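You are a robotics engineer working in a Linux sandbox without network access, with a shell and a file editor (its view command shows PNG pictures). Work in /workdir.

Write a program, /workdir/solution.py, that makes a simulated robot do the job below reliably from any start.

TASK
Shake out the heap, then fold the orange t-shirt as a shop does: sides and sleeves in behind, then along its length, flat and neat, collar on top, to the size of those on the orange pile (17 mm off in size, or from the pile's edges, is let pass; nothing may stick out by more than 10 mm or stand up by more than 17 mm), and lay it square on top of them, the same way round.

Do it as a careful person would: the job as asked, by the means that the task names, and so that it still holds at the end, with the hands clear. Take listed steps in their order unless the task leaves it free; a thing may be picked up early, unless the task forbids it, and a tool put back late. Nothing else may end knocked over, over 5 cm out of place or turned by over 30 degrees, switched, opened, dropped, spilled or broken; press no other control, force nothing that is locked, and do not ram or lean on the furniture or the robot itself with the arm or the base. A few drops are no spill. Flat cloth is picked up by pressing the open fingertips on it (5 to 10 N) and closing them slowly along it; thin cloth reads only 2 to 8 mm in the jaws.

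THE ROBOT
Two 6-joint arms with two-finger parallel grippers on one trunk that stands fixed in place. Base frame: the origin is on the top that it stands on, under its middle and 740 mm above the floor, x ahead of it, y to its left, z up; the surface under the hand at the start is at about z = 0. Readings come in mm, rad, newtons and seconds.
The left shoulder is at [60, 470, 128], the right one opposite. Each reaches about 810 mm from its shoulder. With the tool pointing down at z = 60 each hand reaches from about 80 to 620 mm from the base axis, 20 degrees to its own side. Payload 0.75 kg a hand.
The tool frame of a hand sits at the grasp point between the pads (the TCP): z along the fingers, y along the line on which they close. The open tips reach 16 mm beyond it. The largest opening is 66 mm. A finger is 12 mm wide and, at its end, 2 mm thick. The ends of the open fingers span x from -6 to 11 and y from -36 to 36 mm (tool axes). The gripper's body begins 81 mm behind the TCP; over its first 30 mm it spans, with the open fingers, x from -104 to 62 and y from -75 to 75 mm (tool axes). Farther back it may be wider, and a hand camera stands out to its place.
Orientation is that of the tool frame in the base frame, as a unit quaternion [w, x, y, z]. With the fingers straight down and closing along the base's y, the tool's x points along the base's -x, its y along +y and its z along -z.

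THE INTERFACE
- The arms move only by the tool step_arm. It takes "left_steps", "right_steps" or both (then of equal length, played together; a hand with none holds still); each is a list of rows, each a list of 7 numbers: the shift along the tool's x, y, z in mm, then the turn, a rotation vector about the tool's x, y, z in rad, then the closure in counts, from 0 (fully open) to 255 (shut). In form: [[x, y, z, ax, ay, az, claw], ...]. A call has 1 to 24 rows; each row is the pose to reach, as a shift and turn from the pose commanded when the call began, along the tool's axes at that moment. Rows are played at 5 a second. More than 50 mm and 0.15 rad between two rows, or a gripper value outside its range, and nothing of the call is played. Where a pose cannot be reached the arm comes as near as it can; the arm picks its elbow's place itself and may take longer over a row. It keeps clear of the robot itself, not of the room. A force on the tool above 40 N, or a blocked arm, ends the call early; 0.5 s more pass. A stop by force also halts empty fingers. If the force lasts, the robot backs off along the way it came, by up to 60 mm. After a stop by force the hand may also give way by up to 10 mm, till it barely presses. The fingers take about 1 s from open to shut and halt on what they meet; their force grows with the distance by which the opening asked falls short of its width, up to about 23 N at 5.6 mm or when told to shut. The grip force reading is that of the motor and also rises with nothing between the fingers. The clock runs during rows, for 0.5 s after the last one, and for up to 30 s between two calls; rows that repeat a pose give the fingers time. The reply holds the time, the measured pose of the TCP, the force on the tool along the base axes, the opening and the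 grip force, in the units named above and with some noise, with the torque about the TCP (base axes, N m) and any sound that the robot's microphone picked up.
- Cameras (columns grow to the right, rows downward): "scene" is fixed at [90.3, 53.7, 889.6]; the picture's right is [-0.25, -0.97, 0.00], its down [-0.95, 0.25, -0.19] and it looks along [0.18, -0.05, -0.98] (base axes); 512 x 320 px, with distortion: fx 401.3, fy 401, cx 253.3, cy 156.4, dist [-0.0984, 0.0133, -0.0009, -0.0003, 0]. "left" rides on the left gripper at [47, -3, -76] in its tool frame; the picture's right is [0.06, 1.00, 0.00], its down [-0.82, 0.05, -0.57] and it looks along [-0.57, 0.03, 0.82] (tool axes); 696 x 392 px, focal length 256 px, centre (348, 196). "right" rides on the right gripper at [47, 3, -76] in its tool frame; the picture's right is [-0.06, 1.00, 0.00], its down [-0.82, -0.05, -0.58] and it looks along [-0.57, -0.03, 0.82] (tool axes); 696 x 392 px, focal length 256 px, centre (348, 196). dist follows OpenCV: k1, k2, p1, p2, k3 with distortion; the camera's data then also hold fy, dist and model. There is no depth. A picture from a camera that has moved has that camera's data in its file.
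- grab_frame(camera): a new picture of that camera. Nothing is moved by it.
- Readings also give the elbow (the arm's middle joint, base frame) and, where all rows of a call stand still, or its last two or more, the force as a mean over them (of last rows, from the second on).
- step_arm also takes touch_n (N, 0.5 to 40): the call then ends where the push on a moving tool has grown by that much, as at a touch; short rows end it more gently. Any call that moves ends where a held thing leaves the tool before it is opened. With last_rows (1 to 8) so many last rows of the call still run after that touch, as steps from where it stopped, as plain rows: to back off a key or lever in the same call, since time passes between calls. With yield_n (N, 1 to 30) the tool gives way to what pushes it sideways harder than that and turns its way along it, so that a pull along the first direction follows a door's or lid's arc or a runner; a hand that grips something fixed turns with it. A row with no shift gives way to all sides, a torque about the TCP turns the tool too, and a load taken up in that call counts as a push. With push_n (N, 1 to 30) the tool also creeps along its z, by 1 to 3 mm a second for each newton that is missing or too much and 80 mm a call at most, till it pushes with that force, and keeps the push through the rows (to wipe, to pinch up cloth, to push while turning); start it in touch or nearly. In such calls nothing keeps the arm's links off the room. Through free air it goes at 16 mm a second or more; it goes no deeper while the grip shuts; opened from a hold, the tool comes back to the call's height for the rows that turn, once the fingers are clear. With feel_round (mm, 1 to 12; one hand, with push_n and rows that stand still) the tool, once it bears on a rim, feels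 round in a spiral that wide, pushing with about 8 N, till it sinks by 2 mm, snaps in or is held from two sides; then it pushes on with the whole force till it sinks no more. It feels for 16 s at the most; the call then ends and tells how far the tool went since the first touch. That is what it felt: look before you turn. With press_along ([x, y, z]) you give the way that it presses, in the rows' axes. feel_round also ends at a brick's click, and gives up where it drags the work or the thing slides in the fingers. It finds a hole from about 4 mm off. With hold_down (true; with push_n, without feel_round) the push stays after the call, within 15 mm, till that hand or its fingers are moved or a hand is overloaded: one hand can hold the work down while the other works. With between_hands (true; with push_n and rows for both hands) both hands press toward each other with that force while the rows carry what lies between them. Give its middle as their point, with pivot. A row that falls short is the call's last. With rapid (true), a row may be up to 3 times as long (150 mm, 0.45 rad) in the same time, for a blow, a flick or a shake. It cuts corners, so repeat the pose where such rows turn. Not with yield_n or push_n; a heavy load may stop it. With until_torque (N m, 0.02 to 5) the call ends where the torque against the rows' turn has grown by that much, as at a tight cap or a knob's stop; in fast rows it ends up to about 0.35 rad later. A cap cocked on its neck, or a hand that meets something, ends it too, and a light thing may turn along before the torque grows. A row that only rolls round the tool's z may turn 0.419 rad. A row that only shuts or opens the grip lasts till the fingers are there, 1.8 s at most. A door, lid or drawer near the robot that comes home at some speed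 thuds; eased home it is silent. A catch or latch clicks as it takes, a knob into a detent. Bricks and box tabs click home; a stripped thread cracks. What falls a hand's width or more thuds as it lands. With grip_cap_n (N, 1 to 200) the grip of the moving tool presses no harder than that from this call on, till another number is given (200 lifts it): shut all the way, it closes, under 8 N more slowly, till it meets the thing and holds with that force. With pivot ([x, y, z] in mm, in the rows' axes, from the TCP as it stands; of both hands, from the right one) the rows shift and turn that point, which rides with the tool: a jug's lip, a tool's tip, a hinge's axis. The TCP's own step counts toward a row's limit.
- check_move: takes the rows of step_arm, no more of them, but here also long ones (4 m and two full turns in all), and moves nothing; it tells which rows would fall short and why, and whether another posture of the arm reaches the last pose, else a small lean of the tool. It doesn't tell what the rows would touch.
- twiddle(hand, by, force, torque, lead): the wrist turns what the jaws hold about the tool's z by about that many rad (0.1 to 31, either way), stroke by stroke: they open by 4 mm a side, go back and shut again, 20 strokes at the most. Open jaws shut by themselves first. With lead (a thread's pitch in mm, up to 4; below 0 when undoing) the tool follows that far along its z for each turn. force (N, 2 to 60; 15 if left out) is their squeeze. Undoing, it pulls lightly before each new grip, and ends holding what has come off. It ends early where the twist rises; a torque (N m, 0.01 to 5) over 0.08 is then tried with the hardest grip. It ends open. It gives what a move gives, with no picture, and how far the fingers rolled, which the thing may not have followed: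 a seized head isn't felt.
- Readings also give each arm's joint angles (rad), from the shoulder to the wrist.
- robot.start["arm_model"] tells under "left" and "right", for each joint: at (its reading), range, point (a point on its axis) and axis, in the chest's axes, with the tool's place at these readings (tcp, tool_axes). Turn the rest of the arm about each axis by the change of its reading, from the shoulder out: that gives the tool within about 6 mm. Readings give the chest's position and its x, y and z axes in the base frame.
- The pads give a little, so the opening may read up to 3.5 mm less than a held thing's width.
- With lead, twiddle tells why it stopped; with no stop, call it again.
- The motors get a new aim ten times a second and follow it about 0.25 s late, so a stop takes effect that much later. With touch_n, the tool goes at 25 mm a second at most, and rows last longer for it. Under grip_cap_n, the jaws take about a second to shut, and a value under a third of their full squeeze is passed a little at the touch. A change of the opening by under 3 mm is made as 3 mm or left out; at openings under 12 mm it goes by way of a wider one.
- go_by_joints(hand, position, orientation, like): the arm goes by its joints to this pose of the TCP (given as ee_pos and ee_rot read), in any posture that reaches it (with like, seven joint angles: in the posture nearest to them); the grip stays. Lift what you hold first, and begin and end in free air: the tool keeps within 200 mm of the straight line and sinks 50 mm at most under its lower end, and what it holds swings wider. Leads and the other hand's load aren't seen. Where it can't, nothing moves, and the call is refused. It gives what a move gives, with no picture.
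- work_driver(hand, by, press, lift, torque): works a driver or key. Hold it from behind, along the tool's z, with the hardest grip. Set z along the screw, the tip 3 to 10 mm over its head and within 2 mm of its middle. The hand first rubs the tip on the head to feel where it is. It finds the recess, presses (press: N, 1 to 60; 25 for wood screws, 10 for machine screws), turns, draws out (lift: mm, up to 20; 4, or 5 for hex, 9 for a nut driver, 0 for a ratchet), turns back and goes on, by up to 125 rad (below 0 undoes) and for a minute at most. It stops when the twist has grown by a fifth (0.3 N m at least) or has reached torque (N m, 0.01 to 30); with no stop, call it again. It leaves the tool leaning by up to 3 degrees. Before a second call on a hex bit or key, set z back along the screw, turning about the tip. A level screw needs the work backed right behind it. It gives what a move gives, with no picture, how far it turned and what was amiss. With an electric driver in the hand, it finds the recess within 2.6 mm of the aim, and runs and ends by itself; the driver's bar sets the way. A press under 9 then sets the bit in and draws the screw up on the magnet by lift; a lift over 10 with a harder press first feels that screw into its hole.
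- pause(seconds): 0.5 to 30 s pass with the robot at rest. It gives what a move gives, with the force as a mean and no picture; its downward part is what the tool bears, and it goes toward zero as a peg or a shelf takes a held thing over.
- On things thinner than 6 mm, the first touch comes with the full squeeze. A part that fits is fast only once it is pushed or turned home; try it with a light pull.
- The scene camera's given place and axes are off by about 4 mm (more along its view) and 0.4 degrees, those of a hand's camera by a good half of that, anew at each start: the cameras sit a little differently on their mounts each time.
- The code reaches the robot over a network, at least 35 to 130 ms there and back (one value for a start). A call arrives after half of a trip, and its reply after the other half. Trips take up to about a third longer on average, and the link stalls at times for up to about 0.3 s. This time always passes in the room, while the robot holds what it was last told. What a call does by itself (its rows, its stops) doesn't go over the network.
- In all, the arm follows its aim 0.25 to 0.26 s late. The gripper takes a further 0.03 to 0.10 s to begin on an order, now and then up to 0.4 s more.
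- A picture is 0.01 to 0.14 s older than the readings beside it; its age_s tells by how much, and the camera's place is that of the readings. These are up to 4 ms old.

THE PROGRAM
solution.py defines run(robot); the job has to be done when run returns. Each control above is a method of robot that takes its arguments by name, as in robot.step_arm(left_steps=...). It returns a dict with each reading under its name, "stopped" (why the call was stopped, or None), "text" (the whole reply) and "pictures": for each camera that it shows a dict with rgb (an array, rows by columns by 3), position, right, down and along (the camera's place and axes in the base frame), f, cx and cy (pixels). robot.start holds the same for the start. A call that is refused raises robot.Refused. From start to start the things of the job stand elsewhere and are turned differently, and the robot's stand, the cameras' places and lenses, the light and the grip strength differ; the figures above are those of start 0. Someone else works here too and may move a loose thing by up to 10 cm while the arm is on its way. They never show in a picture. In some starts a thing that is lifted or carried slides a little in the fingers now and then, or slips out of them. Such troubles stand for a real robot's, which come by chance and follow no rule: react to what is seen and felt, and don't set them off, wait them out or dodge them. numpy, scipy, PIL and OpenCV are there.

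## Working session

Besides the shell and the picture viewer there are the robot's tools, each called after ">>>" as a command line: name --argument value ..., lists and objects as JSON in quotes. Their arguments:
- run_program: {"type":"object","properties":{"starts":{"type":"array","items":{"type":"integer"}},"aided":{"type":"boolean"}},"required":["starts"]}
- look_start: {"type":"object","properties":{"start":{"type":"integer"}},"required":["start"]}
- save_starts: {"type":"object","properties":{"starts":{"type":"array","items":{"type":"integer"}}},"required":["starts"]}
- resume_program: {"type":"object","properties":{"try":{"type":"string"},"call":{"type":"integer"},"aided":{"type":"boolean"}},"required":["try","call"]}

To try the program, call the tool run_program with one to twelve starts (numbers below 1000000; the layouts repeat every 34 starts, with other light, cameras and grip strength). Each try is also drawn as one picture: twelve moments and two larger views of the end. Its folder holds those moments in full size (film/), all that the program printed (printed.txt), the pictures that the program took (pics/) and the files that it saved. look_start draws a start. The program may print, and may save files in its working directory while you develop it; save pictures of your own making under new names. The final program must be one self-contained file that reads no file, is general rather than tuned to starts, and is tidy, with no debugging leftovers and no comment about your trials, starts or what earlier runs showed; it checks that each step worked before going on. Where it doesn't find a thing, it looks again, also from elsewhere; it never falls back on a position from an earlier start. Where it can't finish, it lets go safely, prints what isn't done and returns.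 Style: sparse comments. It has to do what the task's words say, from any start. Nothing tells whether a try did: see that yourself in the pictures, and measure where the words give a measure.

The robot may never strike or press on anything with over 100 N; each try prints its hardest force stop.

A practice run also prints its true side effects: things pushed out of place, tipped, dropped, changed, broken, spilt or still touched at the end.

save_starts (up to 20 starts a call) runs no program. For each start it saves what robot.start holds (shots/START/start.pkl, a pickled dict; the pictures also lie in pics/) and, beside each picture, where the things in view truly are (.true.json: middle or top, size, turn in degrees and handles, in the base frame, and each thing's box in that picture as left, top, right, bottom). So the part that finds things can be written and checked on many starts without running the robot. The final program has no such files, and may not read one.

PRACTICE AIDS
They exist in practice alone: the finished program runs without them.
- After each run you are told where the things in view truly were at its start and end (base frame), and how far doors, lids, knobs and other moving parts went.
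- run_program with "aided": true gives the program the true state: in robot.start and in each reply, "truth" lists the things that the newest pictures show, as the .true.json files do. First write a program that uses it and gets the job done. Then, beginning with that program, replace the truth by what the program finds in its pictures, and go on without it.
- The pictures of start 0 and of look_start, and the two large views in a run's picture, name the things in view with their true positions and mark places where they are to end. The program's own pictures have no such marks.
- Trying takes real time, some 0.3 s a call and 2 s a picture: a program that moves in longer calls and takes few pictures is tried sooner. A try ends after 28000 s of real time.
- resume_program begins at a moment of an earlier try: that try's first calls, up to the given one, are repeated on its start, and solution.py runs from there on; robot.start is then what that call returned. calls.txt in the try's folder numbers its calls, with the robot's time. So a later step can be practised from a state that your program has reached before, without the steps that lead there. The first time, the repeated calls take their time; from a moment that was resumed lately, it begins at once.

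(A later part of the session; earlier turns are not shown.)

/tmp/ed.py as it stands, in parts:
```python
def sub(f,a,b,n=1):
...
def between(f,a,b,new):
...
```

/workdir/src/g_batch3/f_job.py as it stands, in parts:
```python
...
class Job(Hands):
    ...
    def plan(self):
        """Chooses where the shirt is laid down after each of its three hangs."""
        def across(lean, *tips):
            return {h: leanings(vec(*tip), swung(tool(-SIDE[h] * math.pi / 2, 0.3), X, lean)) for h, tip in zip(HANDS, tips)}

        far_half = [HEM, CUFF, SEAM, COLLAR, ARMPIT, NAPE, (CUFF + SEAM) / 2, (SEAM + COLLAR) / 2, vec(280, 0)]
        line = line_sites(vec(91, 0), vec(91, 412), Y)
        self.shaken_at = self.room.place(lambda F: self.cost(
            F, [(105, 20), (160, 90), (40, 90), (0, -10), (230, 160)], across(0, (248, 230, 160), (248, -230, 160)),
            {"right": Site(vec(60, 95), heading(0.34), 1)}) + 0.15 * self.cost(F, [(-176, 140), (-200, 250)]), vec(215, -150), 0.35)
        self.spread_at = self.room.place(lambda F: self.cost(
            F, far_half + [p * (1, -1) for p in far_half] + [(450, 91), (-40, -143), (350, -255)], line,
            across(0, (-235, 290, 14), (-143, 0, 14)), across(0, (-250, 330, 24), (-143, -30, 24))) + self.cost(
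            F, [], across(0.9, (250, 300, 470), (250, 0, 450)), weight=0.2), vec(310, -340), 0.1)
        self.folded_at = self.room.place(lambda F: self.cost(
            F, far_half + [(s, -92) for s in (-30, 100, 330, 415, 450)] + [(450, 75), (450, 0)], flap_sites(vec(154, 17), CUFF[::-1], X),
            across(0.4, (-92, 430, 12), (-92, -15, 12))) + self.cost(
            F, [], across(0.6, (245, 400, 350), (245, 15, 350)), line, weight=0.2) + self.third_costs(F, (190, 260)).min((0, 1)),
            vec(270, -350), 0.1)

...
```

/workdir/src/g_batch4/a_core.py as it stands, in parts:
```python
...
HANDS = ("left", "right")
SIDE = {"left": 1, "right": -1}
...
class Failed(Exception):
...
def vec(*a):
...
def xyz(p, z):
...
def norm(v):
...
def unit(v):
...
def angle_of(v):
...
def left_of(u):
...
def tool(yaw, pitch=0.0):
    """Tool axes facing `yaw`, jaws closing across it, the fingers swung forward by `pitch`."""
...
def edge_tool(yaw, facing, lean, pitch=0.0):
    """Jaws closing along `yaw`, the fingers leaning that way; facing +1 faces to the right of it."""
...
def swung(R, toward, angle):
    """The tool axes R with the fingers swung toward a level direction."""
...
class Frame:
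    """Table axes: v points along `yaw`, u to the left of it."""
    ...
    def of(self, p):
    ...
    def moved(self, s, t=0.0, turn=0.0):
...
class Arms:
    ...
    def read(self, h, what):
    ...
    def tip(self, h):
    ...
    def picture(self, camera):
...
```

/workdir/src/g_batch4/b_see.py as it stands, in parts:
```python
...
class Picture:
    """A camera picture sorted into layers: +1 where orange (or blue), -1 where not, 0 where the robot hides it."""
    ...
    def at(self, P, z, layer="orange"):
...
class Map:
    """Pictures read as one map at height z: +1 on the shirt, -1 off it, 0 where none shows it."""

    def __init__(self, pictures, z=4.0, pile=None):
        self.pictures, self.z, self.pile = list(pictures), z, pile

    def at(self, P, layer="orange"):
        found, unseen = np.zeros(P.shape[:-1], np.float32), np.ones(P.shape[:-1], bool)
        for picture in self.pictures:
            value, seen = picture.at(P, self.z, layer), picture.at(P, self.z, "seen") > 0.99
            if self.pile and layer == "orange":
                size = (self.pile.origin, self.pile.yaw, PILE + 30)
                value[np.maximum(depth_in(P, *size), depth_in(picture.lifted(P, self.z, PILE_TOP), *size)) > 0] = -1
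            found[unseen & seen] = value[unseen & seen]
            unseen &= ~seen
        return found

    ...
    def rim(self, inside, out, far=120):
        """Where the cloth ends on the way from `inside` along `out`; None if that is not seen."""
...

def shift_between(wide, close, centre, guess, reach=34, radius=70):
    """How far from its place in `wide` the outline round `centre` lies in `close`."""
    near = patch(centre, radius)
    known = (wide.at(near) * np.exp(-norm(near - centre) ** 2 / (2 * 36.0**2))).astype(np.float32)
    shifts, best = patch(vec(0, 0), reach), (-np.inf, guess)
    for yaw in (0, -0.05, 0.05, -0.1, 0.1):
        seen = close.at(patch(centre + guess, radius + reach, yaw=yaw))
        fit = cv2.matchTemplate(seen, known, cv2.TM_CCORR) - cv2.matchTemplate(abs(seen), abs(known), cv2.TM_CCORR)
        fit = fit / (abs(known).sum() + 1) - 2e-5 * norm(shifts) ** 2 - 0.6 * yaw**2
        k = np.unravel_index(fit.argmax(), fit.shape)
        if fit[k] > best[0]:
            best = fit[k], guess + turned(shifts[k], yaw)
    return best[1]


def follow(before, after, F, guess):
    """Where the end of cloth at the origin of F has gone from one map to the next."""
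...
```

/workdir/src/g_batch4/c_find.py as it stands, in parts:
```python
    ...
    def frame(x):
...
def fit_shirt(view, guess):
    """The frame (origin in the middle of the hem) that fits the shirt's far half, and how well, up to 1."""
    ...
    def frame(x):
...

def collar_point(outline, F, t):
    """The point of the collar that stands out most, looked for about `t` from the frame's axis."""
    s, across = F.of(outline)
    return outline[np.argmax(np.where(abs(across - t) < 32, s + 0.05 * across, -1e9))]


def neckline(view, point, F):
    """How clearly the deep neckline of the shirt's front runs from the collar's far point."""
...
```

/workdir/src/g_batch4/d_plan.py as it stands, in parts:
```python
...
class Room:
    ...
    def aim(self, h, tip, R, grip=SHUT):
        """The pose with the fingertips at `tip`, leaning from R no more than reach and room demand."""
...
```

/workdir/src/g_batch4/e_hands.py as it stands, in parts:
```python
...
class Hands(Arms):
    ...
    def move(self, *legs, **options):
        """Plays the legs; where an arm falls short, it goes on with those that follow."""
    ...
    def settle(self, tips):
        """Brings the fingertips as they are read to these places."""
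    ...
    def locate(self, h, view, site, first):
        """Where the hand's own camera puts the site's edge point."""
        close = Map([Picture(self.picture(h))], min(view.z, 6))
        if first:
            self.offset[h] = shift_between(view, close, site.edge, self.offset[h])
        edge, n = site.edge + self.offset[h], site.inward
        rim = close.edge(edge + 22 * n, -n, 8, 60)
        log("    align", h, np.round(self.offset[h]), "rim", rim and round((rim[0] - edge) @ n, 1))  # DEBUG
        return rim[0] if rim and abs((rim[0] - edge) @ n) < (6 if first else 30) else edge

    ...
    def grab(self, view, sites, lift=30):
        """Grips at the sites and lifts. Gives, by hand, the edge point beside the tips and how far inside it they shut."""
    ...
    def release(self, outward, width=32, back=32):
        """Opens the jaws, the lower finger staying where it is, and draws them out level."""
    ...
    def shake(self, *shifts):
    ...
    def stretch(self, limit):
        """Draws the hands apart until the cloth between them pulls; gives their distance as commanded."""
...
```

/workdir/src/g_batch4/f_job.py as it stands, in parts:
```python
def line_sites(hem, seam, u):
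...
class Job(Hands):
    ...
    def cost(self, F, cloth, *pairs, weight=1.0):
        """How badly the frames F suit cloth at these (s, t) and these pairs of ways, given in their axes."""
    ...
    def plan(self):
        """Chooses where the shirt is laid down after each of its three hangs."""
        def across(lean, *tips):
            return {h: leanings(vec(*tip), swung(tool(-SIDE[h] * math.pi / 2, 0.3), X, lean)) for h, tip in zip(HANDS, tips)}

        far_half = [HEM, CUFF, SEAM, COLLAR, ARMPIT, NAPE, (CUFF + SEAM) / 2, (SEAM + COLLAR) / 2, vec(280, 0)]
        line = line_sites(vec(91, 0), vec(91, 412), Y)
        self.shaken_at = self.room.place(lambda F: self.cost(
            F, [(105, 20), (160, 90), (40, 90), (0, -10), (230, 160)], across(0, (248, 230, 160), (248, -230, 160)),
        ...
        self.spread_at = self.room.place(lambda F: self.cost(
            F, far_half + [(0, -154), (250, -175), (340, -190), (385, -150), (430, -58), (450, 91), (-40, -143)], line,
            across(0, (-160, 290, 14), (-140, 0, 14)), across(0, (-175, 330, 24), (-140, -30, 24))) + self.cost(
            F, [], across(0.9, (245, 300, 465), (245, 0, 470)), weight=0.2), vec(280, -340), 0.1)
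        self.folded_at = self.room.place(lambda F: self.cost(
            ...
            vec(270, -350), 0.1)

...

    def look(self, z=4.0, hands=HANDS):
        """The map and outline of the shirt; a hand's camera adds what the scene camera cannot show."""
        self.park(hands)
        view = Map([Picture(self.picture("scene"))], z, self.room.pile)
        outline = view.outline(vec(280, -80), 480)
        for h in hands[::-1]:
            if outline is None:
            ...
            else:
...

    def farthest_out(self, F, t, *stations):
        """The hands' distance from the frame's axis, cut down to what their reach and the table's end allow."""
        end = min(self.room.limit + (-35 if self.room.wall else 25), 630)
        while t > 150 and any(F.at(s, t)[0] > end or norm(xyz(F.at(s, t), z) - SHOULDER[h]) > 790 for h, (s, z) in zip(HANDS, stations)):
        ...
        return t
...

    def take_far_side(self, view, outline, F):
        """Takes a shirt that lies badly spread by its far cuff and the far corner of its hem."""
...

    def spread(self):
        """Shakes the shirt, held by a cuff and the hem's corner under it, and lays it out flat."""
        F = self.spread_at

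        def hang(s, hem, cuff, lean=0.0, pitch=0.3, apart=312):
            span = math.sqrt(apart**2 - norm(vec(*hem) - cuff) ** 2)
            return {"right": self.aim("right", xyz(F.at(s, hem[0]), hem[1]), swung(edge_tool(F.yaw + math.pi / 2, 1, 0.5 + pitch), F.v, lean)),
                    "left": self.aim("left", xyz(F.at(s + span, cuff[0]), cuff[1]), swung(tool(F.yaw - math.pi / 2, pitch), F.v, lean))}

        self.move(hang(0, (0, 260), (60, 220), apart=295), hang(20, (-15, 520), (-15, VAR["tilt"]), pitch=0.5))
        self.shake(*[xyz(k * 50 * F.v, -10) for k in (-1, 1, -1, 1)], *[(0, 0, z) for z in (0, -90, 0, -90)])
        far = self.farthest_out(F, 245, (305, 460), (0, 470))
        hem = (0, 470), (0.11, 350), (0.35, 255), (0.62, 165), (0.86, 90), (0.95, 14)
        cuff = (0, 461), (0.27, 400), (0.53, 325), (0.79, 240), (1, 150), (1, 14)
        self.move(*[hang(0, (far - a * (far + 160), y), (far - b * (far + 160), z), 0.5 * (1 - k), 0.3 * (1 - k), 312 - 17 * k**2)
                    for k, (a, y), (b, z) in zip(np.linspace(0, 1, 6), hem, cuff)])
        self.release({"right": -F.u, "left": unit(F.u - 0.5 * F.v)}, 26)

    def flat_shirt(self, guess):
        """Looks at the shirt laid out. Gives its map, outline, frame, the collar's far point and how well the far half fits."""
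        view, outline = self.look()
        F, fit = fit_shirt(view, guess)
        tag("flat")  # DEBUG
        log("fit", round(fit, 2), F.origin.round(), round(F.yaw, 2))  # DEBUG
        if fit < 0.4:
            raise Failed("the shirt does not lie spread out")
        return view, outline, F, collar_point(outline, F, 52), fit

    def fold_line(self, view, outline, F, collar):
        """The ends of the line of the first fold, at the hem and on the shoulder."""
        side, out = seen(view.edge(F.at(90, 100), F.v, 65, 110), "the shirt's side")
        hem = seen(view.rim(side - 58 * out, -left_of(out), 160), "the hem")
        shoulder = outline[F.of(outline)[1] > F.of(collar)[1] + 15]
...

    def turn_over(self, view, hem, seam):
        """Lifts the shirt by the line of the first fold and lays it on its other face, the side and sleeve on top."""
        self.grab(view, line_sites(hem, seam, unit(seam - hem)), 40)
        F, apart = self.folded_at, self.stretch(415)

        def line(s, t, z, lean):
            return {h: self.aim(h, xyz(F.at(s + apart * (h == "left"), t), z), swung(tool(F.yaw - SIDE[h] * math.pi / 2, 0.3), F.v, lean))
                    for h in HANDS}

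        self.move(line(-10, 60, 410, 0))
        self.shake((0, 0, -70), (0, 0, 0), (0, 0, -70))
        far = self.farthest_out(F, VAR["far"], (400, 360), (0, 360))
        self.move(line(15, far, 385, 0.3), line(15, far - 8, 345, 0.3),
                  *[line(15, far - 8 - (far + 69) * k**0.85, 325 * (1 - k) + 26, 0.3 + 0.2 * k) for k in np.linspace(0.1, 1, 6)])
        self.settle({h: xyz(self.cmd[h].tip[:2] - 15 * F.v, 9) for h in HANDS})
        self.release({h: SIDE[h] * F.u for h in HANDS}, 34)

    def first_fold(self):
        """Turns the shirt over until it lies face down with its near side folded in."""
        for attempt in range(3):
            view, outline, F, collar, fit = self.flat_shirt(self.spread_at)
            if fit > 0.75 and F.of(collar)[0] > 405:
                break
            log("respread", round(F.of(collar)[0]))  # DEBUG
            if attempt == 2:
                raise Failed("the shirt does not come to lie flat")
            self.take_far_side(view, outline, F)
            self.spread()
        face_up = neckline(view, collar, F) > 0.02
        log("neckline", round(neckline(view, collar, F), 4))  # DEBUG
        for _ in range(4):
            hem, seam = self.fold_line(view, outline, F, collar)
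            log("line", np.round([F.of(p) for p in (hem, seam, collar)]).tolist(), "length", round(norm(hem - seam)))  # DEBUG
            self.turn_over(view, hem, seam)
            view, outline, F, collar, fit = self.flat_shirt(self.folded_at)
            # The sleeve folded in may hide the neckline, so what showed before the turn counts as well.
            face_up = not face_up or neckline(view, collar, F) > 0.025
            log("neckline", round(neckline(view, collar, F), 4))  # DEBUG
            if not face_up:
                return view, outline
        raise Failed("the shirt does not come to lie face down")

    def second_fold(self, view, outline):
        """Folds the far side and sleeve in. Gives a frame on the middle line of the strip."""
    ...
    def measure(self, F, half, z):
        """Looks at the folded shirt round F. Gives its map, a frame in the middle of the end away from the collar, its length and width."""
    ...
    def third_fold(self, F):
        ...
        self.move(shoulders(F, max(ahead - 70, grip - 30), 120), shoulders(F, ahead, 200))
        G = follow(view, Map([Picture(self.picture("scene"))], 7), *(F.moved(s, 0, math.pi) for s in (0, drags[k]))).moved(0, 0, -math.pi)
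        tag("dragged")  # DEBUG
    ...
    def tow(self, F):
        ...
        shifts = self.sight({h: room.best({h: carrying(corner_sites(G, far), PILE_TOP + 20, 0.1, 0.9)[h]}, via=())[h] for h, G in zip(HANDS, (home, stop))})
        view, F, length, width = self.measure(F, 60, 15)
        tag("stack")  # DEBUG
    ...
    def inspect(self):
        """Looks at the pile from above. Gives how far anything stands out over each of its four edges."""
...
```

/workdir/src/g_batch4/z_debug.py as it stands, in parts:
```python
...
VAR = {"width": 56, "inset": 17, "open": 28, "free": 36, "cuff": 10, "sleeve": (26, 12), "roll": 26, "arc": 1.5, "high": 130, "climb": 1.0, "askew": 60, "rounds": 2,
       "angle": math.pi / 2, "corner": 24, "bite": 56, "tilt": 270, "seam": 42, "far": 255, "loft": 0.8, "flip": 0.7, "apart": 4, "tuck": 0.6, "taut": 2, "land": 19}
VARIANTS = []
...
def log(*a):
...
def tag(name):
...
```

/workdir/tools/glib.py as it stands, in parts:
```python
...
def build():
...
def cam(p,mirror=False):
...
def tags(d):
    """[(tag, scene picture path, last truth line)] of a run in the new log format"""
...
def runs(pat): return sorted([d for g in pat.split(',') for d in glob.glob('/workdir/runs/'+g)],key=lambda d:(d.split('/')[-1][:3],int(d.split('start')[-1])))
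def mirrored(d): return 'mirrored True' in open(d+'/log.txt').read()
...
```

```bash
cd /workdir; awk '/== stack/{p=1} p{print}' runs/024_start216/log.txt | grep -v '^    truth' | cut -c1-190 | head -40; echo; for s in 206 209 212; do grep -B8 -m1 'stopped in row' runs/024_start$s/log.txt | grep -v '^    truth' | cut -c1-190; grep -m1 '^room' runs/024_start$s/log.txt; echo; done
```

```text
== stack 16
stack 231 165 [252.  48.] -3.01
tow run 70 lead 30 via [-225  -75] cost 99 strain 52
    strain 11
[t=276.0 r=1371] 22r  | l [203,34,32] e[0,2,0] op 56.4 F[1,-1,4] | r [314,51,32] e[2,-8,1] op 56.4 F[0,-1,2]
    align left [1. 6.] rim 1.0
    align right [-19.  41.] rim 9.0
[t=280.5 r=1401] 17r ['push_n'] | l [202,38,13] e[4,-5,-9] op 5.6 F[-1,4,9] | r [306,81,13] e[-4,0,-9] op 0.0 F[6,1,10]
[t=281.3 r=1406] 1r  | l [207,33,25] e[-3,9,-16] op 5.0 F[1,-1,-5] | r [293,90,25] e[0,-12,-20] op 0.0 F[-5,-7,1]
GRIP left op 5.0 in 20 side 1
GRIP right op 0.0 in 15 side -3
    strain 10
[t=282.4 r=1416] 2r  | r [295,80,33] e[-1,-9,-14] op 54.2 F[10,13,0]
    align right [-19.  41.] rim 14.1
[t=286.7 r=1444] 17r ['push_n','press_along'] | r [287,75,13] e[2,-7,-9] op 0.0 F[-2,-5,9]
[t=287.5 r=1449] 1r  | r [287,75,25] e[0,-12,-18] op 0.0 F[-5,-6,-2]
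GRIP right op 0.0 in 18 side -4
    strain 1
[t=289.4 r=1461] 5r  | r [299,73,24] e[16,-14,-10] op 64.2 F[20,16,6]
    TIGHT gap -30 row 4 [[207.0, 33.0, 25.0], [299.0, 73.0, 24.0]]
    align right [-19.  41.] rim None
[t=293.7 r=1486] 17r ['push_n','press_along'] | r [292,79,13] e[24,-14,-2] op 0.0 F[15,5,8]
    TIGHT gap -35 row 8 [[207.0, 33.0, 25.0], [292.0, 79.0, 13.0]]
[t=294.5 r=1491] 1r  | r [292,79,25] e[23,-21,-12] op 0.0 F[5,-11,-4]
    TIGHT gap -31 row 0 [[207.0, 33.0, 25.0], [292.0, 79.0, 25.0]]
GRIP right op 0.0 in 18 side 19
TROUBLE the fingers did not get the cloth
[t=295.4 r=1496] 1r  | l [207,33,25] e[-14,4,-12] op 5.0 F[-10,-1,-1]
    TIGHT gap -31 row 0 [[207.0, 33.0, 25.0], [292.0, 79.0, 25.0]]
[t=297.2 r=1505] 3r  | l [207,33,25] e[-14,4,-11] op 65.7 F[-10,-5,-3] | r [292,79,25] e[24,-21,-11] op 66.0 F[18,9,2]
    TIGHT gap -31 row 0 [[207.0, 33.0, 25.0], [292.0, 79.0, 25.0]]
    strain 14
[t=298.6 r=1512] 4r  | l [207,33,115] e[-3,4,-17] op 65.7 F[0,-1,-4] | r [292,79,115] e[0,-7,-22] op 66.0 F[9,11,-1]
    TIGHT gap -25 row 0 [[207.0, 33.0, 48.0], [292.0, 79.0, 48.0]]
[t=303.5 r=1516] 20r  | l [300,530,250] e[0,1,2] op 65.7 F[7,1,3] | r [300,-530,250] e[4,-7,-1] op 66.0 F[7,-2,2]

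respread 388
    strain 52
[t=77.0 r=540] 24r  | l [524,-36,47] e[-4,-1,8] op 44.2 F[-16,10,1] | r [442,-266,47] e[2,-3,8] op 43.4 F[2,0,3]
    TIGHT left -16 row 23 [[524.0, -36.0, 47.0]]
[t=78.0 r=541] 1r  | l [524,-36,27] e[-5,-3,18] op 44.2 F[1,0,-2] | r [442,-266,27] e[-2,-4,11] op 43.4 F[-2,0,-4]
    TIGHT left -16 row 0 [[524.0, -36.0, 27.0]]
    ! stops so far: 1, the hardest at 40 N
    ! stopped in row 1 (right hand): the force on the tool passed its limit at 40 N (the readings are from after the stop); the commanded pose is now the measured one
room 588.0 True mirrored True

respread 280
    strain 16
[t=79.3 r=554] 24r  | l [502,-111,27] e[-1,5,1] op 44.1 F[-11,11,1] | r [482,-301,27] e[5,0,7] op 44.5 F[2,0,2]
    align left [ 27. -25.] rim -2.5
    align right [ 6. -2.] rim 1.1
[t=80.9 r=568] 17r ['push_n'] | l [537,-115,14] e[-4,1,6] op 44.1 F[13,-10,0] | r [487,-312,13] e[2,3,-2] op 44.5 F[-3,-1,-2]
    ! stops so far: 1, the hardest at 40 N
    ! stopped in row 4 (left hand): the force on the tool passed its limit at 40 N (the readings are from after the stop); the commanded pose is now the measured one
room 548.0 False mirrored False

respread 362
    strain 105
[t=75.5 r=548] 24r  | l [474,17,47] e[-7,-2,4] op 44.2 F[-19,11,4] | r [372,-230,47] e[-2,-1,7] op 44.6 F[1,0,3]
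    TIGHT left -29 row 23 [[474.0, 17.0, 47.0]]
[t=76.5 r=549] 1r  | l [474,17,27] e[-9,-4,13] op 44.2 F[5,-4,-2] | r [372,-230,27] e[-5,-2,9] op 44.6 F[-1,-2,-4]
    TIGHT left -29 row 0 [[474.0, 17.0, 27.0]]
    ! stops so far: 1, the hardest at 40 N
    ! stopped in row 1 (right hand): the force on the tool passed its limit at 40 N (the readings are from after the stop); the commanded pose is now the measured one
room 530.0 True mirrored True
```

```bash
cd /workdir; cat tools/after.py tools/glib.py; python3 - <<'E'
import glob,re,numpy as np
v=[]
for f in glob.glob('runs/02[024]_*/log.txt'):
    for l in open(f):
        m=re.match(r'\s+align (\w+) \[\s*(-?\d+)\.\s+(-?\d+)\.\] rim (\S+)',l)
        if m: v.append((np.hypot(int(m[2]),int(m[3])), float(m[4]) if m[4]!='None' else np.nan))
v=np.array(v); print(len(v), np.percentile(v[:,0],[25,50,75,90,95,99]), np.nanpercentile(abs(v[:,1]),[25,50,75,90,95]))
E
python3 tools/after.py '024_start204,024_start216' stack 1,2,3,4 4 0.75
```

```text
import sys; sys.path.insert(0,'/workdir/tools')
from mont import mont; import glib,cv2,glob
# after.py pat tag k0,k1,.. cols scale: the k-th pictures after a tagged scene picture
ims=[];lab=[]
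for d in glib.runs(sys.argv[1]):
    fs=sorted(glob.glob(d+'/pics/*.png'));x=[x for x in glib.tags(d) if x[0]==sys.argv[2]]
    if not x: continue
    i=fs.index(x[-1][1])
    for k in map(int,sys.argv[3].split(',')):
        if i+k<len(fs): ims.append(cv2.resize(cv2.imread(fs[i+k]),(696,392)));lab.append(d.split('start')[-1]+' '+fs[i+k].split('/')[-1])
mont(ims,int(sys.argv[4]),'/workdir/view/a.png',lab,float(sys.argv[5]))
import sys,glob,json,numpy as np,cv2,types
sys.path.insert(0,'/workdir/tools')
from mont import mont
def build():
    S=types.ModuleType('S'); exec(compile(''.join(open(f).read() for f in sorted(glob.glob('/workdir/g/[a-y]_*.py'))),'all','exec'),S.__dict__); S.log=lambda *a:None; return S
def cam(p,mirror=False):
    c=json.load(open(p.replace('.png','.json')))
    for k in ('position','right','down','along'): c[k]=np.array(c[k],float)*([1,-1,1] if mirror else 1)
    c['rgb']=cv2.imread(p)[...,::-1].copy(); return c
SHOTS=sorted(int(d.split('/')[-1]) for d in glob.glob('/workdir/shots/*'))
def truth(n): return json.load(open(f'/workdir/shots/{n}/pics/000_scene.true.json'))['things']
def tagged(d):
    L=open(d+'/log.txt').read().split('\n');tags=['start']+[l[3:].strip() for l in L if l.startswith('==')]
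    return dict(zip(tags,sorted(glob.glob(d+'/pics/*_scene.png'))))
def tags(d):
    """[(tag, scene picture path, last truth line)] of a run in the new log format"""
    L=open(d+'/log.txt').read().split('\n');fs=sorted(glob.glob(d+'/pics/*_scene.png'));out=[];tr=''
    for i,l in enumerate(L):
        if l.startswith('    truth'): tr=l
        if l.startswith('=='):
            t,n=l[3:].rsplit(' ',1);out.append((t,fs[int(n)],tr))
    return out
def runs(pat): return sorted([d for g in pat.split(',') for d in glob.glob('/workdir/runs/'+g)],key=lambda d:(d.split('/')[-1][:3],int(d.split('start')[-1])))
def mirrored(d): return 'mirrored True' in open(d+'/log.txt').read()
def data(d): return [json.loads(l) for l in open(d+'/data.jsonl')]
367 [ 4.47213595  7.21110255 11.48780614 17.05283482 25.8069758  45.18849411] [0.5 1.2 2.3 3.7 5.1]
```

View /workdir/view/a.png

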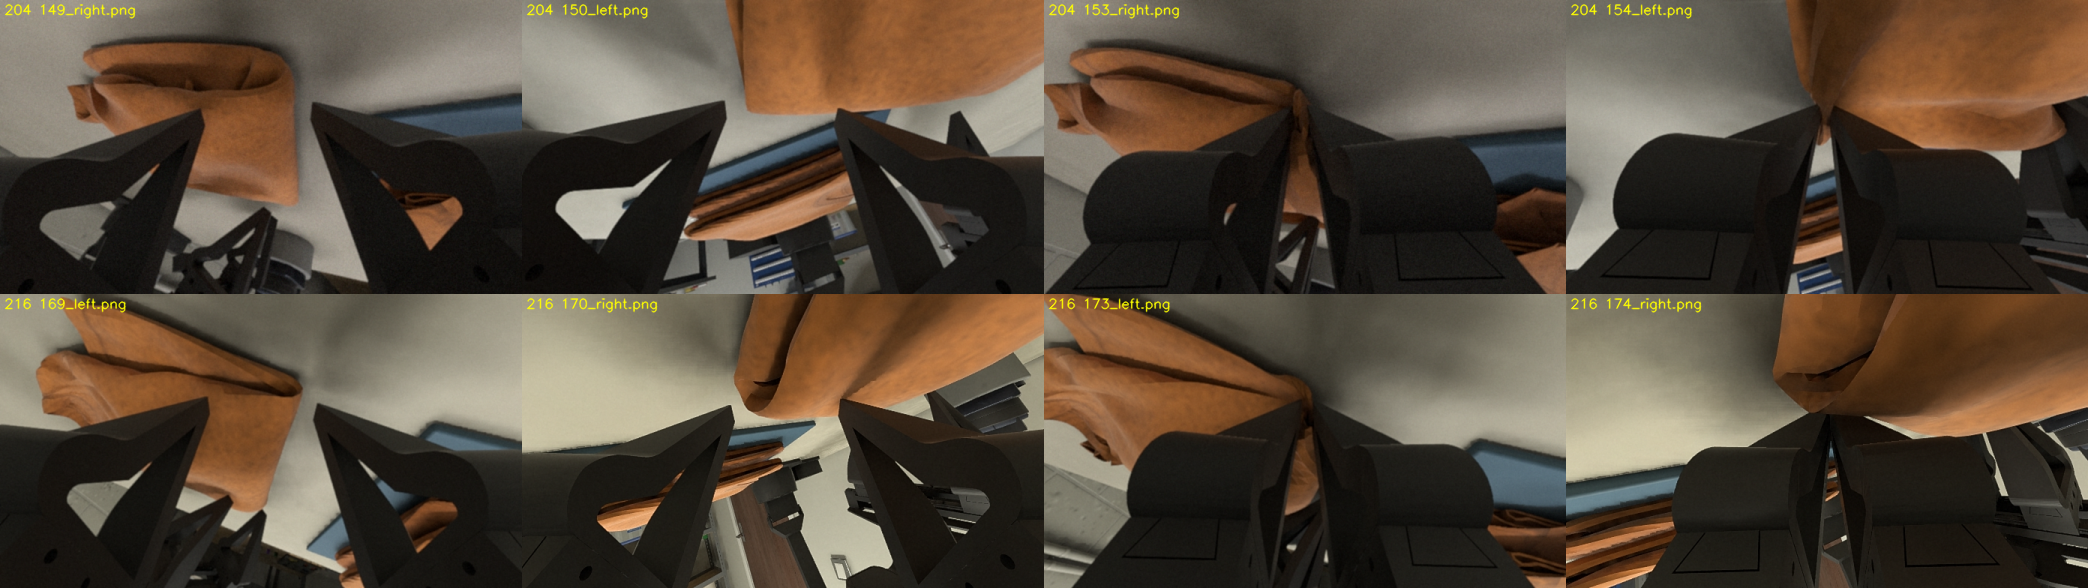

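```bash
cd /workdir; cat tools/ed.py; cat tools/variants.py tools/build.py; python3 - <<'E'
import sys; sys.path.insert(0,'tools')
from ed import *
import inspect
print(inspect.getsource(sub))
E
cat tools/fake3.py | head -120
```

```text
def sub(f,a,b,n=1):
    s=open(f).read(); assert s.count(a)>=1,(f,a); open(f,'w').write(s.replace(a,b) if n==0 else s.replace(a,b,n))
def between(f,a,b,new):
    s=open(f).read(); i=s.index(a); j=s.index(b,i); open(f,'w').write(s[:i]+new+s[j:])
import sys,pickle,numpy as np
# variants.py "{start:{...},...}"
V=eval(sys.argv[1]);ids={}
for k,n in enumerate(V):
    ids[int(np.asarray(pickle.load(open(f'/workdir/shots/{n}/start.pkl','rb'))['pictures']['scene']['position']).dot([7,13,29]))]=k
assert len(ids)==len(V)
open('/workdir/g/z_variants.txt','w').write(f'VARIANTS = {list(V.values())}\nIDS = {ids}\n')
import glob,sys,re
def source(debug=True):
    parts=[open(f).read() for f in sorted(glob.glob('/workdir/g/[a-y]_*.py'))]
    s=''.join(parts)
    if debug: return s+open('/workdir/g/z_debug.py').read()+(open('/workdir/g/z_variants.txt').read() if len(glob.glob('/workdir/g/z_variants.txt')) else '')
    return ''.join(l for l in s.splitlines(True) if '# DEBUG' not in l)
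if __name__=='__main__':
    open('/workdir/solution.py','w').write(source('final' not in sys.argv))
def sub(f,a,b,n=1):
    s=open(f).read(); assert s.count(a)>=1,(f,a); open(f,'w').write(s.replace(a,b) if n==0 else s.replace(a,b,n))

# kinematic stand-in with drawn pictures, to catch crashes and unreachable poses before a real try
import sys,pickle,json,numpy as np,os,cv2,types,time,traceback,io,contextlib
sys.path.insert(0,'/workdir/tools')
from scipy.spatial.transform import Rotation as Ro
import build,glib
CAM={'left':([47,-3,-76],[.06,1,0],[-.82,.05,-.57],[-.57,.03,.82]),'right':([47,3,-76],[-.06,1,0],[-.82,-.05,-.58],[-.57,-.03,.82])}
PILES={2:(20,-252,-3),8:(-40,-235,0),23:(-40,-250,0),24:(-96,-222,18),25:(-85,-200,0),26:(33,-202,-6),27:(-70,-235,-5)}
OR=(190,110,55)
class Fake:
    class Refused(Exception):pass
    def __init__(s,n,S):
        s.S=S;s.start=pickle.load(open(f'/workdir/shots/{n}/start.pkl','rb'));T=glib.truth(n)
        s.r=dict(s.start);s.t=0;s.c={};s.path=[];s.cloth=[];s.hook=None;s.cpu=0
        for h in('left','right'):
            w,x,y,z=s.r[h+'_ee_rot'];s.c[h]=(np.array(s.r[h+'_ee_pos']),Ro.from_quat([x,y,z,w]).as_matrix())
        p=[t for t in T if t['name'].startswith('folded') and t['centre'][2]>30]
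        x,y,a=(*p[0]['centre'][:2],p[0]['yaw']+90) if p else PILES[n%34]
        s.pile=S.Frame((x,y),np.radians(a))
        s.limit,s.wall=S.find_limit(S.Picture(glib.cam(f'/workdir/shots/{n}/pics/000_scene.png')))
        K=np.array(T[0]['own_corners'])[2:,:2];c=K.mean(0);d=(K[0]-c)*1.04;e=S.left_of(d)*.75
        s.cloth=[np.array([c+d,c+.5*d+.7*e,c+e,c-.5*d+.7*e,c-d,c-.5*d-.7*e,c-e,c+.5*d-.7*e])];s.lines=[]
    def step_arm(s,left_steps=None,right_steps=None,**o):
        r=dict(s.r);r['text']='';n=0;r['stopped']=None
        json.dumps([left_steps,right_steps,o])
        for h,st in(('left',left_steps),('right',right_steps)):
            if not st:continue
            n=len(st);assert n<=24
            p,R=s.c[h];pp,pR=p,R;k=3 if o.get('rapid') else 1
            for row in st:
                q=p+R@row[:3];Q=R@Ro.from_rotvec(row[3:6]).as_matrix()
                assert np.linalg.norm(q-pp)<=50*k and Ro.from_matrix(pR.T@Q).magnitude()<=.15*k and 0<=row[6]<=255
                pp,pR=q,Q
            floor=50 if s.S.depth_in((q+16*Q[:,2])[:2],s.pile.origin,s.pile.yaw,(229,189))>0 else 0
            if 'push_n' in o:
                way=Q@o.get('press_along',np.array([0,0,1.]));q=q+way*(floor+16*-Q[2,2]-9-q[2])/way[2]
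            s.c[h]=(q,Q);w=max(3,66*(1-row[6]/255));low=q[2]+16*Q[2,2]-w/2*abs(Q[2,1])+3-floor
            x,y,z,ww=Ro.from_matrix(Q).as_quat();r[h+'_ee_pos']=np.round(q+[0,0,3-min(low,0)],1).tolist();r[h+'_ee_rot']=[ww,x,y,z];r[h+'_opening']=round(w,1)
            r[h+'_force']=[0,0,3.5-min(low,0)]
        s.t+=n*.2+.6;r['time']=s.t;r['text']='time';s.r=r;return r
    def grab_frame(s,camera):
        t0=time.process_time()
        if s.hook:s.hook(camera)
        s.t+=.12;c=dict(s.start['pictures'][camera]);S=s.S
        if camera!='scene':
            Q=s.c[camera][1];o,a,b,d=map(np.array,CAM[camera]);c.update(position=np.array(s.r[camera+'_ee_pos'])+Q@o,right=Q@a,down=Q@b,along=Q@d)
        H,W=c['rgb'].shape[:2];uv=np.stack(np.meshgrid(np.arange(W),np.arange(H)),-1).reshape(-1,1,2).astype(float)
        K=np.array([[c['f'],0,c['cx']],[0,c.get('fy',c['f']),c['cy']],[0,0,1]])
        nn=cv2.undistortPoints(uv,K,None if c.get('dist') is None else np.array(c['dist'],float)).reshape(H,W,2)
        D=nn[...,:1]*np.array(c['right'])+nn[...,1:]*np.array(c['down'])+np.array(c['along']);e=np.array(c['position'])
        on=lambda z:(e+D*((z-e[2])/np.minimum(D[...,2],-1e-3))[...,None])[...,:2]
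        im=np.zeros((H,W,3),np.uint8);im[:]=(140,138,128);P=on(0)
        im[P[...,0]>s.limit-(6 if s.wall else 0)]=(100,99,92)
        if s.wall: im[P[...,0]>s.limit+6]=(135,133,124)
        im[S.depth_in(on(8),s.pile.origin,s.pile.yaw,S.BOARD)>0]=(60,90,125)
        m=np.zeros((2000,2000),np.uint8)
        for poly in s.cloth: cv2.fillPoly(m,[np.round(poly+1000).astype(np.int32)],255)
        for l in s.lines: cv2.polylines(m,[np.round(l+1000).astype(np.int32)],False,160,4)
        m=cv2.remap(m,np.clip(on(5)+1000,0,1999).astype(np.float32),None,cv2.INTER_LINEAR)
        im[m>100]=(np.array(OR)*(m[m>100,None]/255)).astype(np.uint8)
        for z in (19,30,41): im[S.depth_in(on(z),s.pile.origin,s.pile.yaw,S.PILE)>0]=OR
        P=on(50);im[(abs(S.norm(P-s.pile.at(0,115))-55)<3)&(S.depth_in(P,s.pile.origin,s.pile.yaw,S.PILE)>0)]=(150,85,42)
        c['rgb']=im;s.cpu+=time.process_time()-t0
        return {'pictures':{camera:c}}
def plot(S,f,n):
    j=S.JOB[0];im=np.full((290,400,3),255,np.uint8)
    px=lambda P:np.round(np.stack([(600-P[...,1])/3,(660-P[...,0])/3],-1)).astype(np.int32)
    def poly(F,P,c,t=1): cv2.polylines(im,[px(F.at(*np.array(P,float).T))],True,c,t,cv2.LINE_AA)
    box=lambda a,b:[(-a,-b),(a,-b),(a,b),(-a,b)]
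    for p,r in(((0,0),45),((60,470),90),((60,-470),90),((60,470),65),((60,-470),65)): cv2.circle(im,tuple(map(int,px(np.array(p)))),r//3,(0,0,0),1)
    y=int((660-j.room.limit)/3);cv2.line(im,(0,y),(400,y),(0,0,0),3 if j.room.wall else 1)
    poly(j.room.pile,box(115,140),(200,100,0));poly(j.room.pile,box(94,114),(0,100,255),2)
    half=np.array([S.HEM,S.ARMPIT,S.CUFF_LOW,S.CUFF,S.SEAM,S.COLLAR,S.NAPE]);whole=np.r_[half,half[::-1]*[1,-1]]
    poly(j.spread_at,whole,(0,170,0));poly(j.folded_at,whole.clip((0,-92),999),(0,0,220))
    if len(S.JOB)>2:
        F,home,run,via,lead=S.JOB[-1];R=[(0,-93),(0,93),(215,93),(215,-93)];poly(F,R,(200,0,200),2)
        Gs=S.spaced(S.route(F,home.moved(run),via,lead));P=[F.origin]+[G.origin for G in Gs]+[home.origin]
        for G in Gs[::-5]: poly(G,R,(220,170,220))
        cv2.polylines(im,[px(np.array(P))],False,(120,0,120),1,cv2.LINE_AA)
    cv2.putText(im,str(n),(5,20),0,.7,(0,0,0),2);cv2.rectangle(im,(0,0),(399,289),(128,128,128));cv2.imwrite('plan.png',im)
def dry(n):
    d=f'/tmp/fk/{n}';os.makedirs(d,exist_ok=True);os.chdir(d)
    for f in('log.txt','data.jsonl'):open(f,'w').close()
    S=types.ModuleType('S');exec(compile(build.source(),'all','exec'),S.__dict__);S.VAR['rounds']=1
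    f=Fake(n,S);J=S.Job
    half=np.array([S.HEM,S.ARMPIT,S.CUFF_LOW,S.CUFF,S.SEAM,S.COLLAR,S.NAPE]);whole=np.r_[half,half[::-1]*[1,-1]]
    def draw(job,F,P,lines=()):
        f.cloth=[F.at(*np.array(P,float).T)*job.flip[:2]];f.lines=[F.at(*np.array(l).T)*job.flip[:2] for l in lines]
    def after(name,fn):
        old=getattr(J,name)
        def new(job,*a):
            r=old(job,*a);fn(job,r);return r
        setattr(J,name,new)
    after('shake_out',lambda j,r:draw(j,j.shaken_at,[(105,54),(-176,154),(-200,280),(230,280),(200,220),(175,250)]))
    after('spread',lambda j,r:draw(j,j.spread_at,whole))
    after('turn_over',lambda j,r:draw(j,j.folded_at,whole.clip((0,-92),999)))
    def strip(j,r):
        draw(j,j.folded_at,whole.clip((0,-92),(999,92)))
        def hook(cam):
            if cam=='scene' and j.holding:
                F=j.folded_at;drag=F.of(j.cmd['left'].tip[:2])[0]-293
                draw(j,S.Frame(F.at(drag,0),F.yaw),whole.clip((0,-92),(250,92)));f.drag=drag;f.hook=None
        f.hook=hook
    after('second_fold',strip)
    def stack(j,F): draw(j,F.moved(-197),whole.clip((197,-92),(999,92)))
    after('third_fold',lambda j,r:stack(j,r.moved(-116)))
    after('tow',lambda j,r:stack(j,j.place(233)))
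    t=time.process_time();out=io.StringIO()
    try:
        with contextlib.redirect_stdout(out): S.run(f)
    except Exception: out.write(traceback.format_exc()[-700:])
    try: plot(S,f,n)
    except Exception as e: out.write(repr(e))
    L=open('log.txt').read().split('\n');tg='';res=[]
    for l in L:
        if l.startswith('=='):tg=l[3:].rsplit(' ',1)[0]
        if 'TIGHT' in l and tg and int(l.split()[2])<-3: res.append(tg+':'+l[9:])
    pl=' '.join(l.strip()[6:].replace('cost ','c') for l in L if 'place' in l)
    return f"{n} t={f.t:.0f} cpu={time.process_time()-t-f.cpu:.1f} lim {f.limit:.0f} pile {f.pile.origin.round()} {pl} {[l for l in L if l.startswith(('strip','stack','tow','over','    hidden'))]} strains {[int(l.split()[-1]) for l in L if 'strain' in l]}\n"+''.join('      '+r+'\n' for r in res)+out.getvalue()
if __name__=='__main__':
    from multiprocessing import Pool
```

```bash
cd /workdir; python3 - <<'E'
import sys; sys.path.insert(0,'tools')
from ed import *
f='g/b_see.py'
sub(f,'''    """Pictures read as one map at height z: +1 on the shirt, -1 off it, 0 where none shows it."""

    def __init__(self, pictures, z=4.0, pile=None):
        self.pictures, self.z, self.pile = list(pictures), z, pile
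''','''    """Pictures read as one map of cloth that reaches from z - half to z + half: +1 on it, -1 off it, 0 where none shows it."""

    def __init__(self, pictures, z, half=0.0, pile=None):
        self.pictures, self.z, self.half, self.pile = list(pictures), z, half, pile
''')
sub(f,'''            value, seen = picture.at(P, self.z, layer), picture.at(P, self.z, "seen") > 0.99
''','''            value, seen = picture.at(P, self.z, layer), picture.at(P, self.z, "seen") > 0.99
            if self.half and layer == "orange":
                value = np.minimum(*(picture.at(P, self.z + k * self.half) for k in (-1, 1)))
''')
sub(f,'def shift_between(wide, close, centre, guess, reach=34, radius=70):','def shift_between(wide, close, centre, guess, reach=28, radius=70):')
sub(f,'2e-5 * norm(shifts) ** 2','5e-5 * norm(shifts) ** 2')
f='g/e_hands.py'
sub(f,'close = Map([Picture(self.picture(h))], min(view.z, 6))','close = Map([Picture(self.picture(h))], view.z, view.half)')
sub(f,'site.edge, self.offset[h])','site.edge, self.offset[h] / 2)')
f='g/f_job.py'
sub(f,'''        view = Map([Picture(self.picture("scene"))], z, self.room.pile)
        outline = view.outline(vec(280, -80), 480)
        for h in hands[::-1]:''','''        view = self.glance(z)
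        outline = view.outline(vec(280, -80), 480)
        for h in hands[::-1]:''')
sub(f,'''    def look(self, z=4.0, hands=HANDS):''','''    def glance(self, z=4.0):
        """The map of cloth 2 z thick, from the scene camera."""
        return Map([Picture(self.picture("scene"))], z, z / 2 if z > 4 else 0, self.room.pile)

    def look(self, z=4.0, hands=HANDS):''')
sub(f,'follow(view, Map([Picture(self.picture("scene"))], 7),','follow(view, self.glance(7),')
sub(f,'self.measure(F, 60, 15)','self.measure(F, 60, 12)')
sub(f,'''            F, far_half + [(0, -154), (250, -175), (340, -190), (385, -150), (430, -58), (450, 91), (-40, -143)], line,
            across(0, (-160, 290, 14), (-140, 0, 14)), across(0, (-175, 330, 24), (-140, -30, 24))) + self.cost(
            F, [], across(0.9, (245, 300, 465), (245, 0, 470)), weight=0.2), vec(280, -340), 0.1)''','''            F, far_half + [p * (1, -1) for p in far_half] + [(450, 91), (-40, -143), (350, -255)], line,
            across(0, (-235, 290, 14), (-143, 0, 14)), across(0, (-250, 330, 24), (-143, -30, 24))) + self.cost(
            F, [], across(0.9, (250, 300, 470), (250, 0, 450)), weight=0.2), vec(310, -340), 0.1)''')
sub(f,'''    def farthest_out(self, F, t, *stations):
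        """The hands' distance from the frame's axis, cut down to what their reach and the table's end allow."""
        end = min(self.room.limit + (-35 if self.room.wall else 25), 630)''','''    def farthest_out(self, F, t, *stations, spare=35):
        """The hands' distance from the frame's axis, cut down to what their reach and the table's end allow."""
        end = min(self.room.limit + (-spare if self.room.wall else 25), 660)''')
between(f,'    def take_far_side','    def flat_shirt','''    def spread(self):
        """Shakes the shirt, held by a cuff and the hem's corner under it, and lays it out flat."""
        F = self.spread_at

        def hang(s, hem, cuff, lean=0.0, pitch=0.3, apart=312):
            span = math.sqrt(apart**2 - norm(vec(*hem) - cuff) ** 2)
            return {"right": self.aim("right", xyz(F.at(s, hem[0]), hem[1]), swung(edge_tool(F.yaw + math.pi / 2, 1, 0.5 + pitch), F.v, lean)),
                    "left": self.aim("left", xyz(F.at(s + span, cuff[0]), cuff[1]), swung(tool(F.yaw - math.pi / 2, pitch), F.v, lean))}

        def lay(start, end, lean):
            """The legs that lay the shirt down while hem and cuff go from `start` to `end`, given across the frame."""
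            way, legs = np.sign(start[1] - end[1]), []
            for k in (0, *np.linspace(0.1, 1, 7)):
                hem = way * min(abs(start[0] - end[0]), 510 * (1 - k)) if VAR["lag"] or way < 0 else (start[0] - end[0]) * (1 - k**0.85)
                z = 450 * (1 - k) + 14 + 6 * (k == 0)
                legs.append(hang(0, (end[0] + hem, z), (start[1] + (end[1] - start[1]) * k**0.85, z - 9 * (1 - k)), lean * (1 - k), 0.3 * (1 - k), 312 - 8 * k))
            return legs

        far, out = self.farthest_out(F, 270, (305, 460), (0, 470)), self.farthest_out(F, 235, (290, 14), (-90, 14), spare=70)
        self.move(hang(0, (-60, 220), (60, 260), apart=295))
        # The shoulders hang over to one side, and only open out when they come to lie underneath.
        for way in (1, -1, 1):
            self.move(hang(-45, (20, 505), (20, 419), pitch=0.5))
            self.shake(*[xyz(k * 50 * F.v, -10) for k in (-1, 1, -1, 1)], *[(0, 0, z) for z in (0, -90, 0, -90)])
            self.move(*(lay((far, far), (-143, -235), 0.5) if way > 0 else lay((-170, -260), (out - 92, out), -0.3)))
            view = self.glance()
            tag("lay")  # DEBUG
            if collar_shows(view, self.tip("left")[:2], F.moved(0, 0, (1 - way) * math.pi / 2).v):
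                break
        self.release({"right": -F.u, "left": unit(F.u - 0.5 * way * F.v)}, 26)

''')
between(f,'    def turn_over','    def second_fold','''    def turn_over(self, view, hem, seam):
        """Lifts the shirt by the line of the first fold and lays it on its other face, the side and sleeve on top.

        Gives whether the hands had its whole length between them."""
        self.grab(view, line_sites(hem, seam, unit(seam - hem)), 40)
        F, apart = self.folded_at, self.stretch(415)

        def line(t, z, lean, dip=0.0):
            span = math.sqrt(apart**2 - dip**2)
            return {h: self.aim(h, xyz(F.at(15 + span * (h == "left"), t), z - dip * (h == "right")),
                                swung(tool(F.yaw - SIDE[h] * math.pi / 2, 0.3), F.v, lean)) for h in HANDS}

        def lay(style):
            far = self.farthest_out(F, 300, (400, 340), (0, 340), spare=35 if style[0] == "S" else 55)
            rows = {"S0": [(-185, 400), (-148, 394), (-111, 388), (-74, 382), (-37, 376), (-5, 370), (0, 335)],
                    "S1": [(-185, 400), (-148, 394), (-111, 388), (-74, 382), (-37, 376), (-5, 370), (0, 335), (-15, 305), (-35, 275), (-55, 245)],
                    "F2": [(-170, 390), (-85, 380), (0, 305), (-25, 220), (-75, 165)],
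                    "F3": [(-200, 390), (-135, 390), (-60, 365), (0, 295), (-30, 215), (-80, 160)],
                    "F4": [(-240, 395), (-120, 385), (0, 315), (-15, 225), (-60, 170)]}[style]
            dip = 0.15 * (style != "S0")
            t, z = rows[-1]
            n, power = (12, 0.85) if style == "S0" else (9, 1)
            rows += [(t + (-77 - far - t) * k**power, z + (26 - z) * k) for k in np.linspace(0, 1, n + 1)[1:]]
            legs = [line(far + t, z, min(0.14 * k, 0.3 + 0.02 * k, 0.5), dip * (z - 26)) for k, (t, z) in enumerate(rows)]
            self.move(legs[0])
            if not tried:
                self.shake((0, 0, -70), (0, 0, 0), (0, 0, -70))
            self.move(*legs[1:], rapid=True)
            self.settle({h: xyz(self.cmd[h].tip[:2] - 15 * F.v, 9) for h in HANDS})
            view = self.glance()
            tag("lay" + style)  # DEBUG
            G = Frame(self.tip("right")[:2], angle_of(self.tip("left") - self.tip("right")) - math.pi / 2)
            outs = [view.rim(G.at(s, 120), G.v, 260) for s in (30, 110, 190, 270, 290, 360)]
            outs = [round(G.of(p)[1]) if p is not None else 0 for p in outs]
            fit = fit_shirt(view, F)[1]
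            log("LAY", style, "far", far, outs, "fit", round(fit, 2))  # DEBUG
            return fit + (outs[0] + max(outs[3:5])) / 500

        tried = {}
        for style in VAR["styles"] if not self.style else [self.style]:
            tried[style] = lay(style)
        self.style = max(tried, key=tried.get)
        if self.style != style:
            lay(self.style)
        self.release({h: SIDE[h] * F.u for h in HANDS}, 34)
        log("apart", round(apart))  # DEBUG
        return apart > 360

    def first_fold(self):
        """Turns the shirt over until it lies face down with its near side folded in."""
        view, outline, F, collar, fit = self.flat_shirt(self.spread_at)
        face_up, self.style = neckline(view, collar, F) > 0.02, None
        log("neckline", round(neckline(view, collar, F), 4))  # DEBUG
        for turns in range(1, 5):
            hem, seam = self.fold_line(view, outline, F, collar)
            log("line", np.round([F.of(p) for p in (hem, seam, collar)]).tolist(), "length", round(norm(hem - seam)))  # DEBUG
            whole = self.turn_over(view, hem, seam)
            view, outline, F, collar, fit = self.flat_shirt(self.folded_at)
            # The sleeve folded in may hide the neckline, so what showed before the turn counts as well.
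            face_up = not face_up or neckline(view, collar, F) > 0.04
            log("neckline", round(neckline(view, collar, F), 4))  # DEBUG
            if not face_up and (whole or turns > 2):
                return view, outline
        raise Failed("the shirt does not come to lie face down")

''')
f='g/c_find.py'
sub(f,'''def collar_point(''','''def collar_shows(view, cuff, across):
    """Whether the collar stands out beyond the line from this cuff to the other one, which lies the way `across`."""
    outline = view.outline(cuff + 230 * across, 380)
    if outline is None:
        return False
    u = vec(-across[1], across[0]) * np.sign(across[0])
    other = outline[np.argmax((outline - cuff) @ (across + 0.25 * u))]
    u = left_of(unit(other - cuff)) * np.sign(across[0])
    probes = cuff + np.linspace(0.25, 0.75, 26)[:, None] * (other - cuff) + 62 * u
    log("collar shows", np.round(other), view.at(probes).round().astype(int).tolist())  # DEBUG
    return (view.at(probes) > -0.3).sum() > 4


def collar_point(''')
sub(f,'u = vec(-across[1], across[0]) * np.sign(across[0])','u = left_of(across) * np.sign(across[0])')
sub('g/f_job.py','F.moved(0, 0, (1 - way) * math.pi / 2).v','way * F.v')
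sub('g/z_debug.py','"tilt": 270, "seam": 42, "far": 255,','"lag": 1, "styles": ["S0", "F3", "F2"], "seam": 42,')
E
grep -n "Map(" g/*.py
python3 - <<'E'
import sys; sys.path.insert(0,'/workdir/tools')
import glib,numpy as np,re
S=glib.build(); out=[]
S.log=lambda *a:out.append(a)
for d in glib.runs('020_*,022_*,024_*'):
    T=[t for t in glib.tags(d) if t[0]=='flat']
    if not T: continue
    L=open(d+'/log.txt').read()
    c=glib.cam(T[0][1],glib.mirrored(d)); 
    m=re.findall(r'place \[\s*(-?\d+)\.\s+(-?\d+)\.\] (\S+)',L)[1]; F=S.Frame((float(m[0]),float(m[1])),float(m[2]))
    p=re.search(r'pile hand \[\s*(-?\d+)\.\s+(-?\d+)\.\] (\S+)',L); pile=S.Frame((float(p[1]),float(p[2])),float(p[3]))
    v=S.Map([S.Picture(c)],4,0,pile)
    cuff=F.at(290,-235 if '024' not in d else -160)
    r=S.collar_shows(v,cuff,F.v); print(d[-12:],r,out[-1][1],''.join('-0+'[k+1] for k in out[-1][2]))
E
```

```text
g/c_find.py:23:    view = Map(pictures, 15)
g/e_hands.py:78:        close = Map([Picture(self.picture(h))], view.z, view.half)
g/f_job.py:145:        return Map([Picture(self.picture("scene"))], z, z / 2 if z > 4 else 0, self.room.pile)
g/f_job.py:488:        outline = seen(Map([self.overhead("left", point)], PILE_TOP + 12).outline(pile.origin, 380), "the pile")
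020_start102 True [544. 124.] ++++++++++++++++++++++++++
020_start103 True [468. 191.] ---0++++++++++++++++++++++
020_start104 True [470. 178.] ++++++++++++++++++++++++++
020_start105 True [477. 271.] ++++++++++++++++++++++++++
020_start107 True [489. 242.] --------------0+++++++++++
020_start110 True [516.  71.] ++++++++++++++++++++++++++
020_start113 True [563. 210.] ++++++++++++++++++++++++++
020_start114 True [489. 204.] --++++++++++++++++++++++++
020_start119 True [465. 286.] ++++++++++++++++++++++++++
020_start123 True [534. 148.] -------------+++++++++++++
020_start124 False [464. 281.] --------------------------
020_start126 True [472. 172.] ++++++++++++++++++++++++++
022_start170 True [568. -36.] ++++++++++++++++++++++++++
022_start171 False [520. -74.] --------------------------
022_start172 True [531. -44.] ++++++++++++++++++++++++++
022_start173 True [525. -97.] +++++++++++++++++++++++++-
022_start174 True [497.  -0.] ++++++++++++++++++++++++++
022_start177 False [ 435. -132.] --------------------------
022_start180 True [580. -41.] ++++++++++++++++++++++++++
022_start182 False [490. -83.] --------------------------
022_start191 False [513.  27.] --------------------------
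022_start195 True [496. -78.] ++++++++++++++++++++++++++
022_start198 False [465.   5.] --------------------------
022_start202 False [ 454. -115.] --------------------------
024_start204 True [558.  22.] ---------0++++++++++++++00
024_start205 False [494.  15.] --------------------------
024_start206 True [528. -23.] +++++++++++++++++++++++0--
024_start208 False [427.  35.] --------------------------
024_start209 False [521. -80.] --------------------------
024_start211 False [ 394. -135.] --------------------------
024_start212 True [478.  36.] 000000000++++++0----------
024_start214 True [528. -23.] ++++++++++++++++0---------
024_start216 False [452. -35.] --------------------------
024_start221 False [587. -44.] --------------------------
024_start229 False [484.  51.] --------------------------
024_start232 False [486.  62.] --------------------------
```

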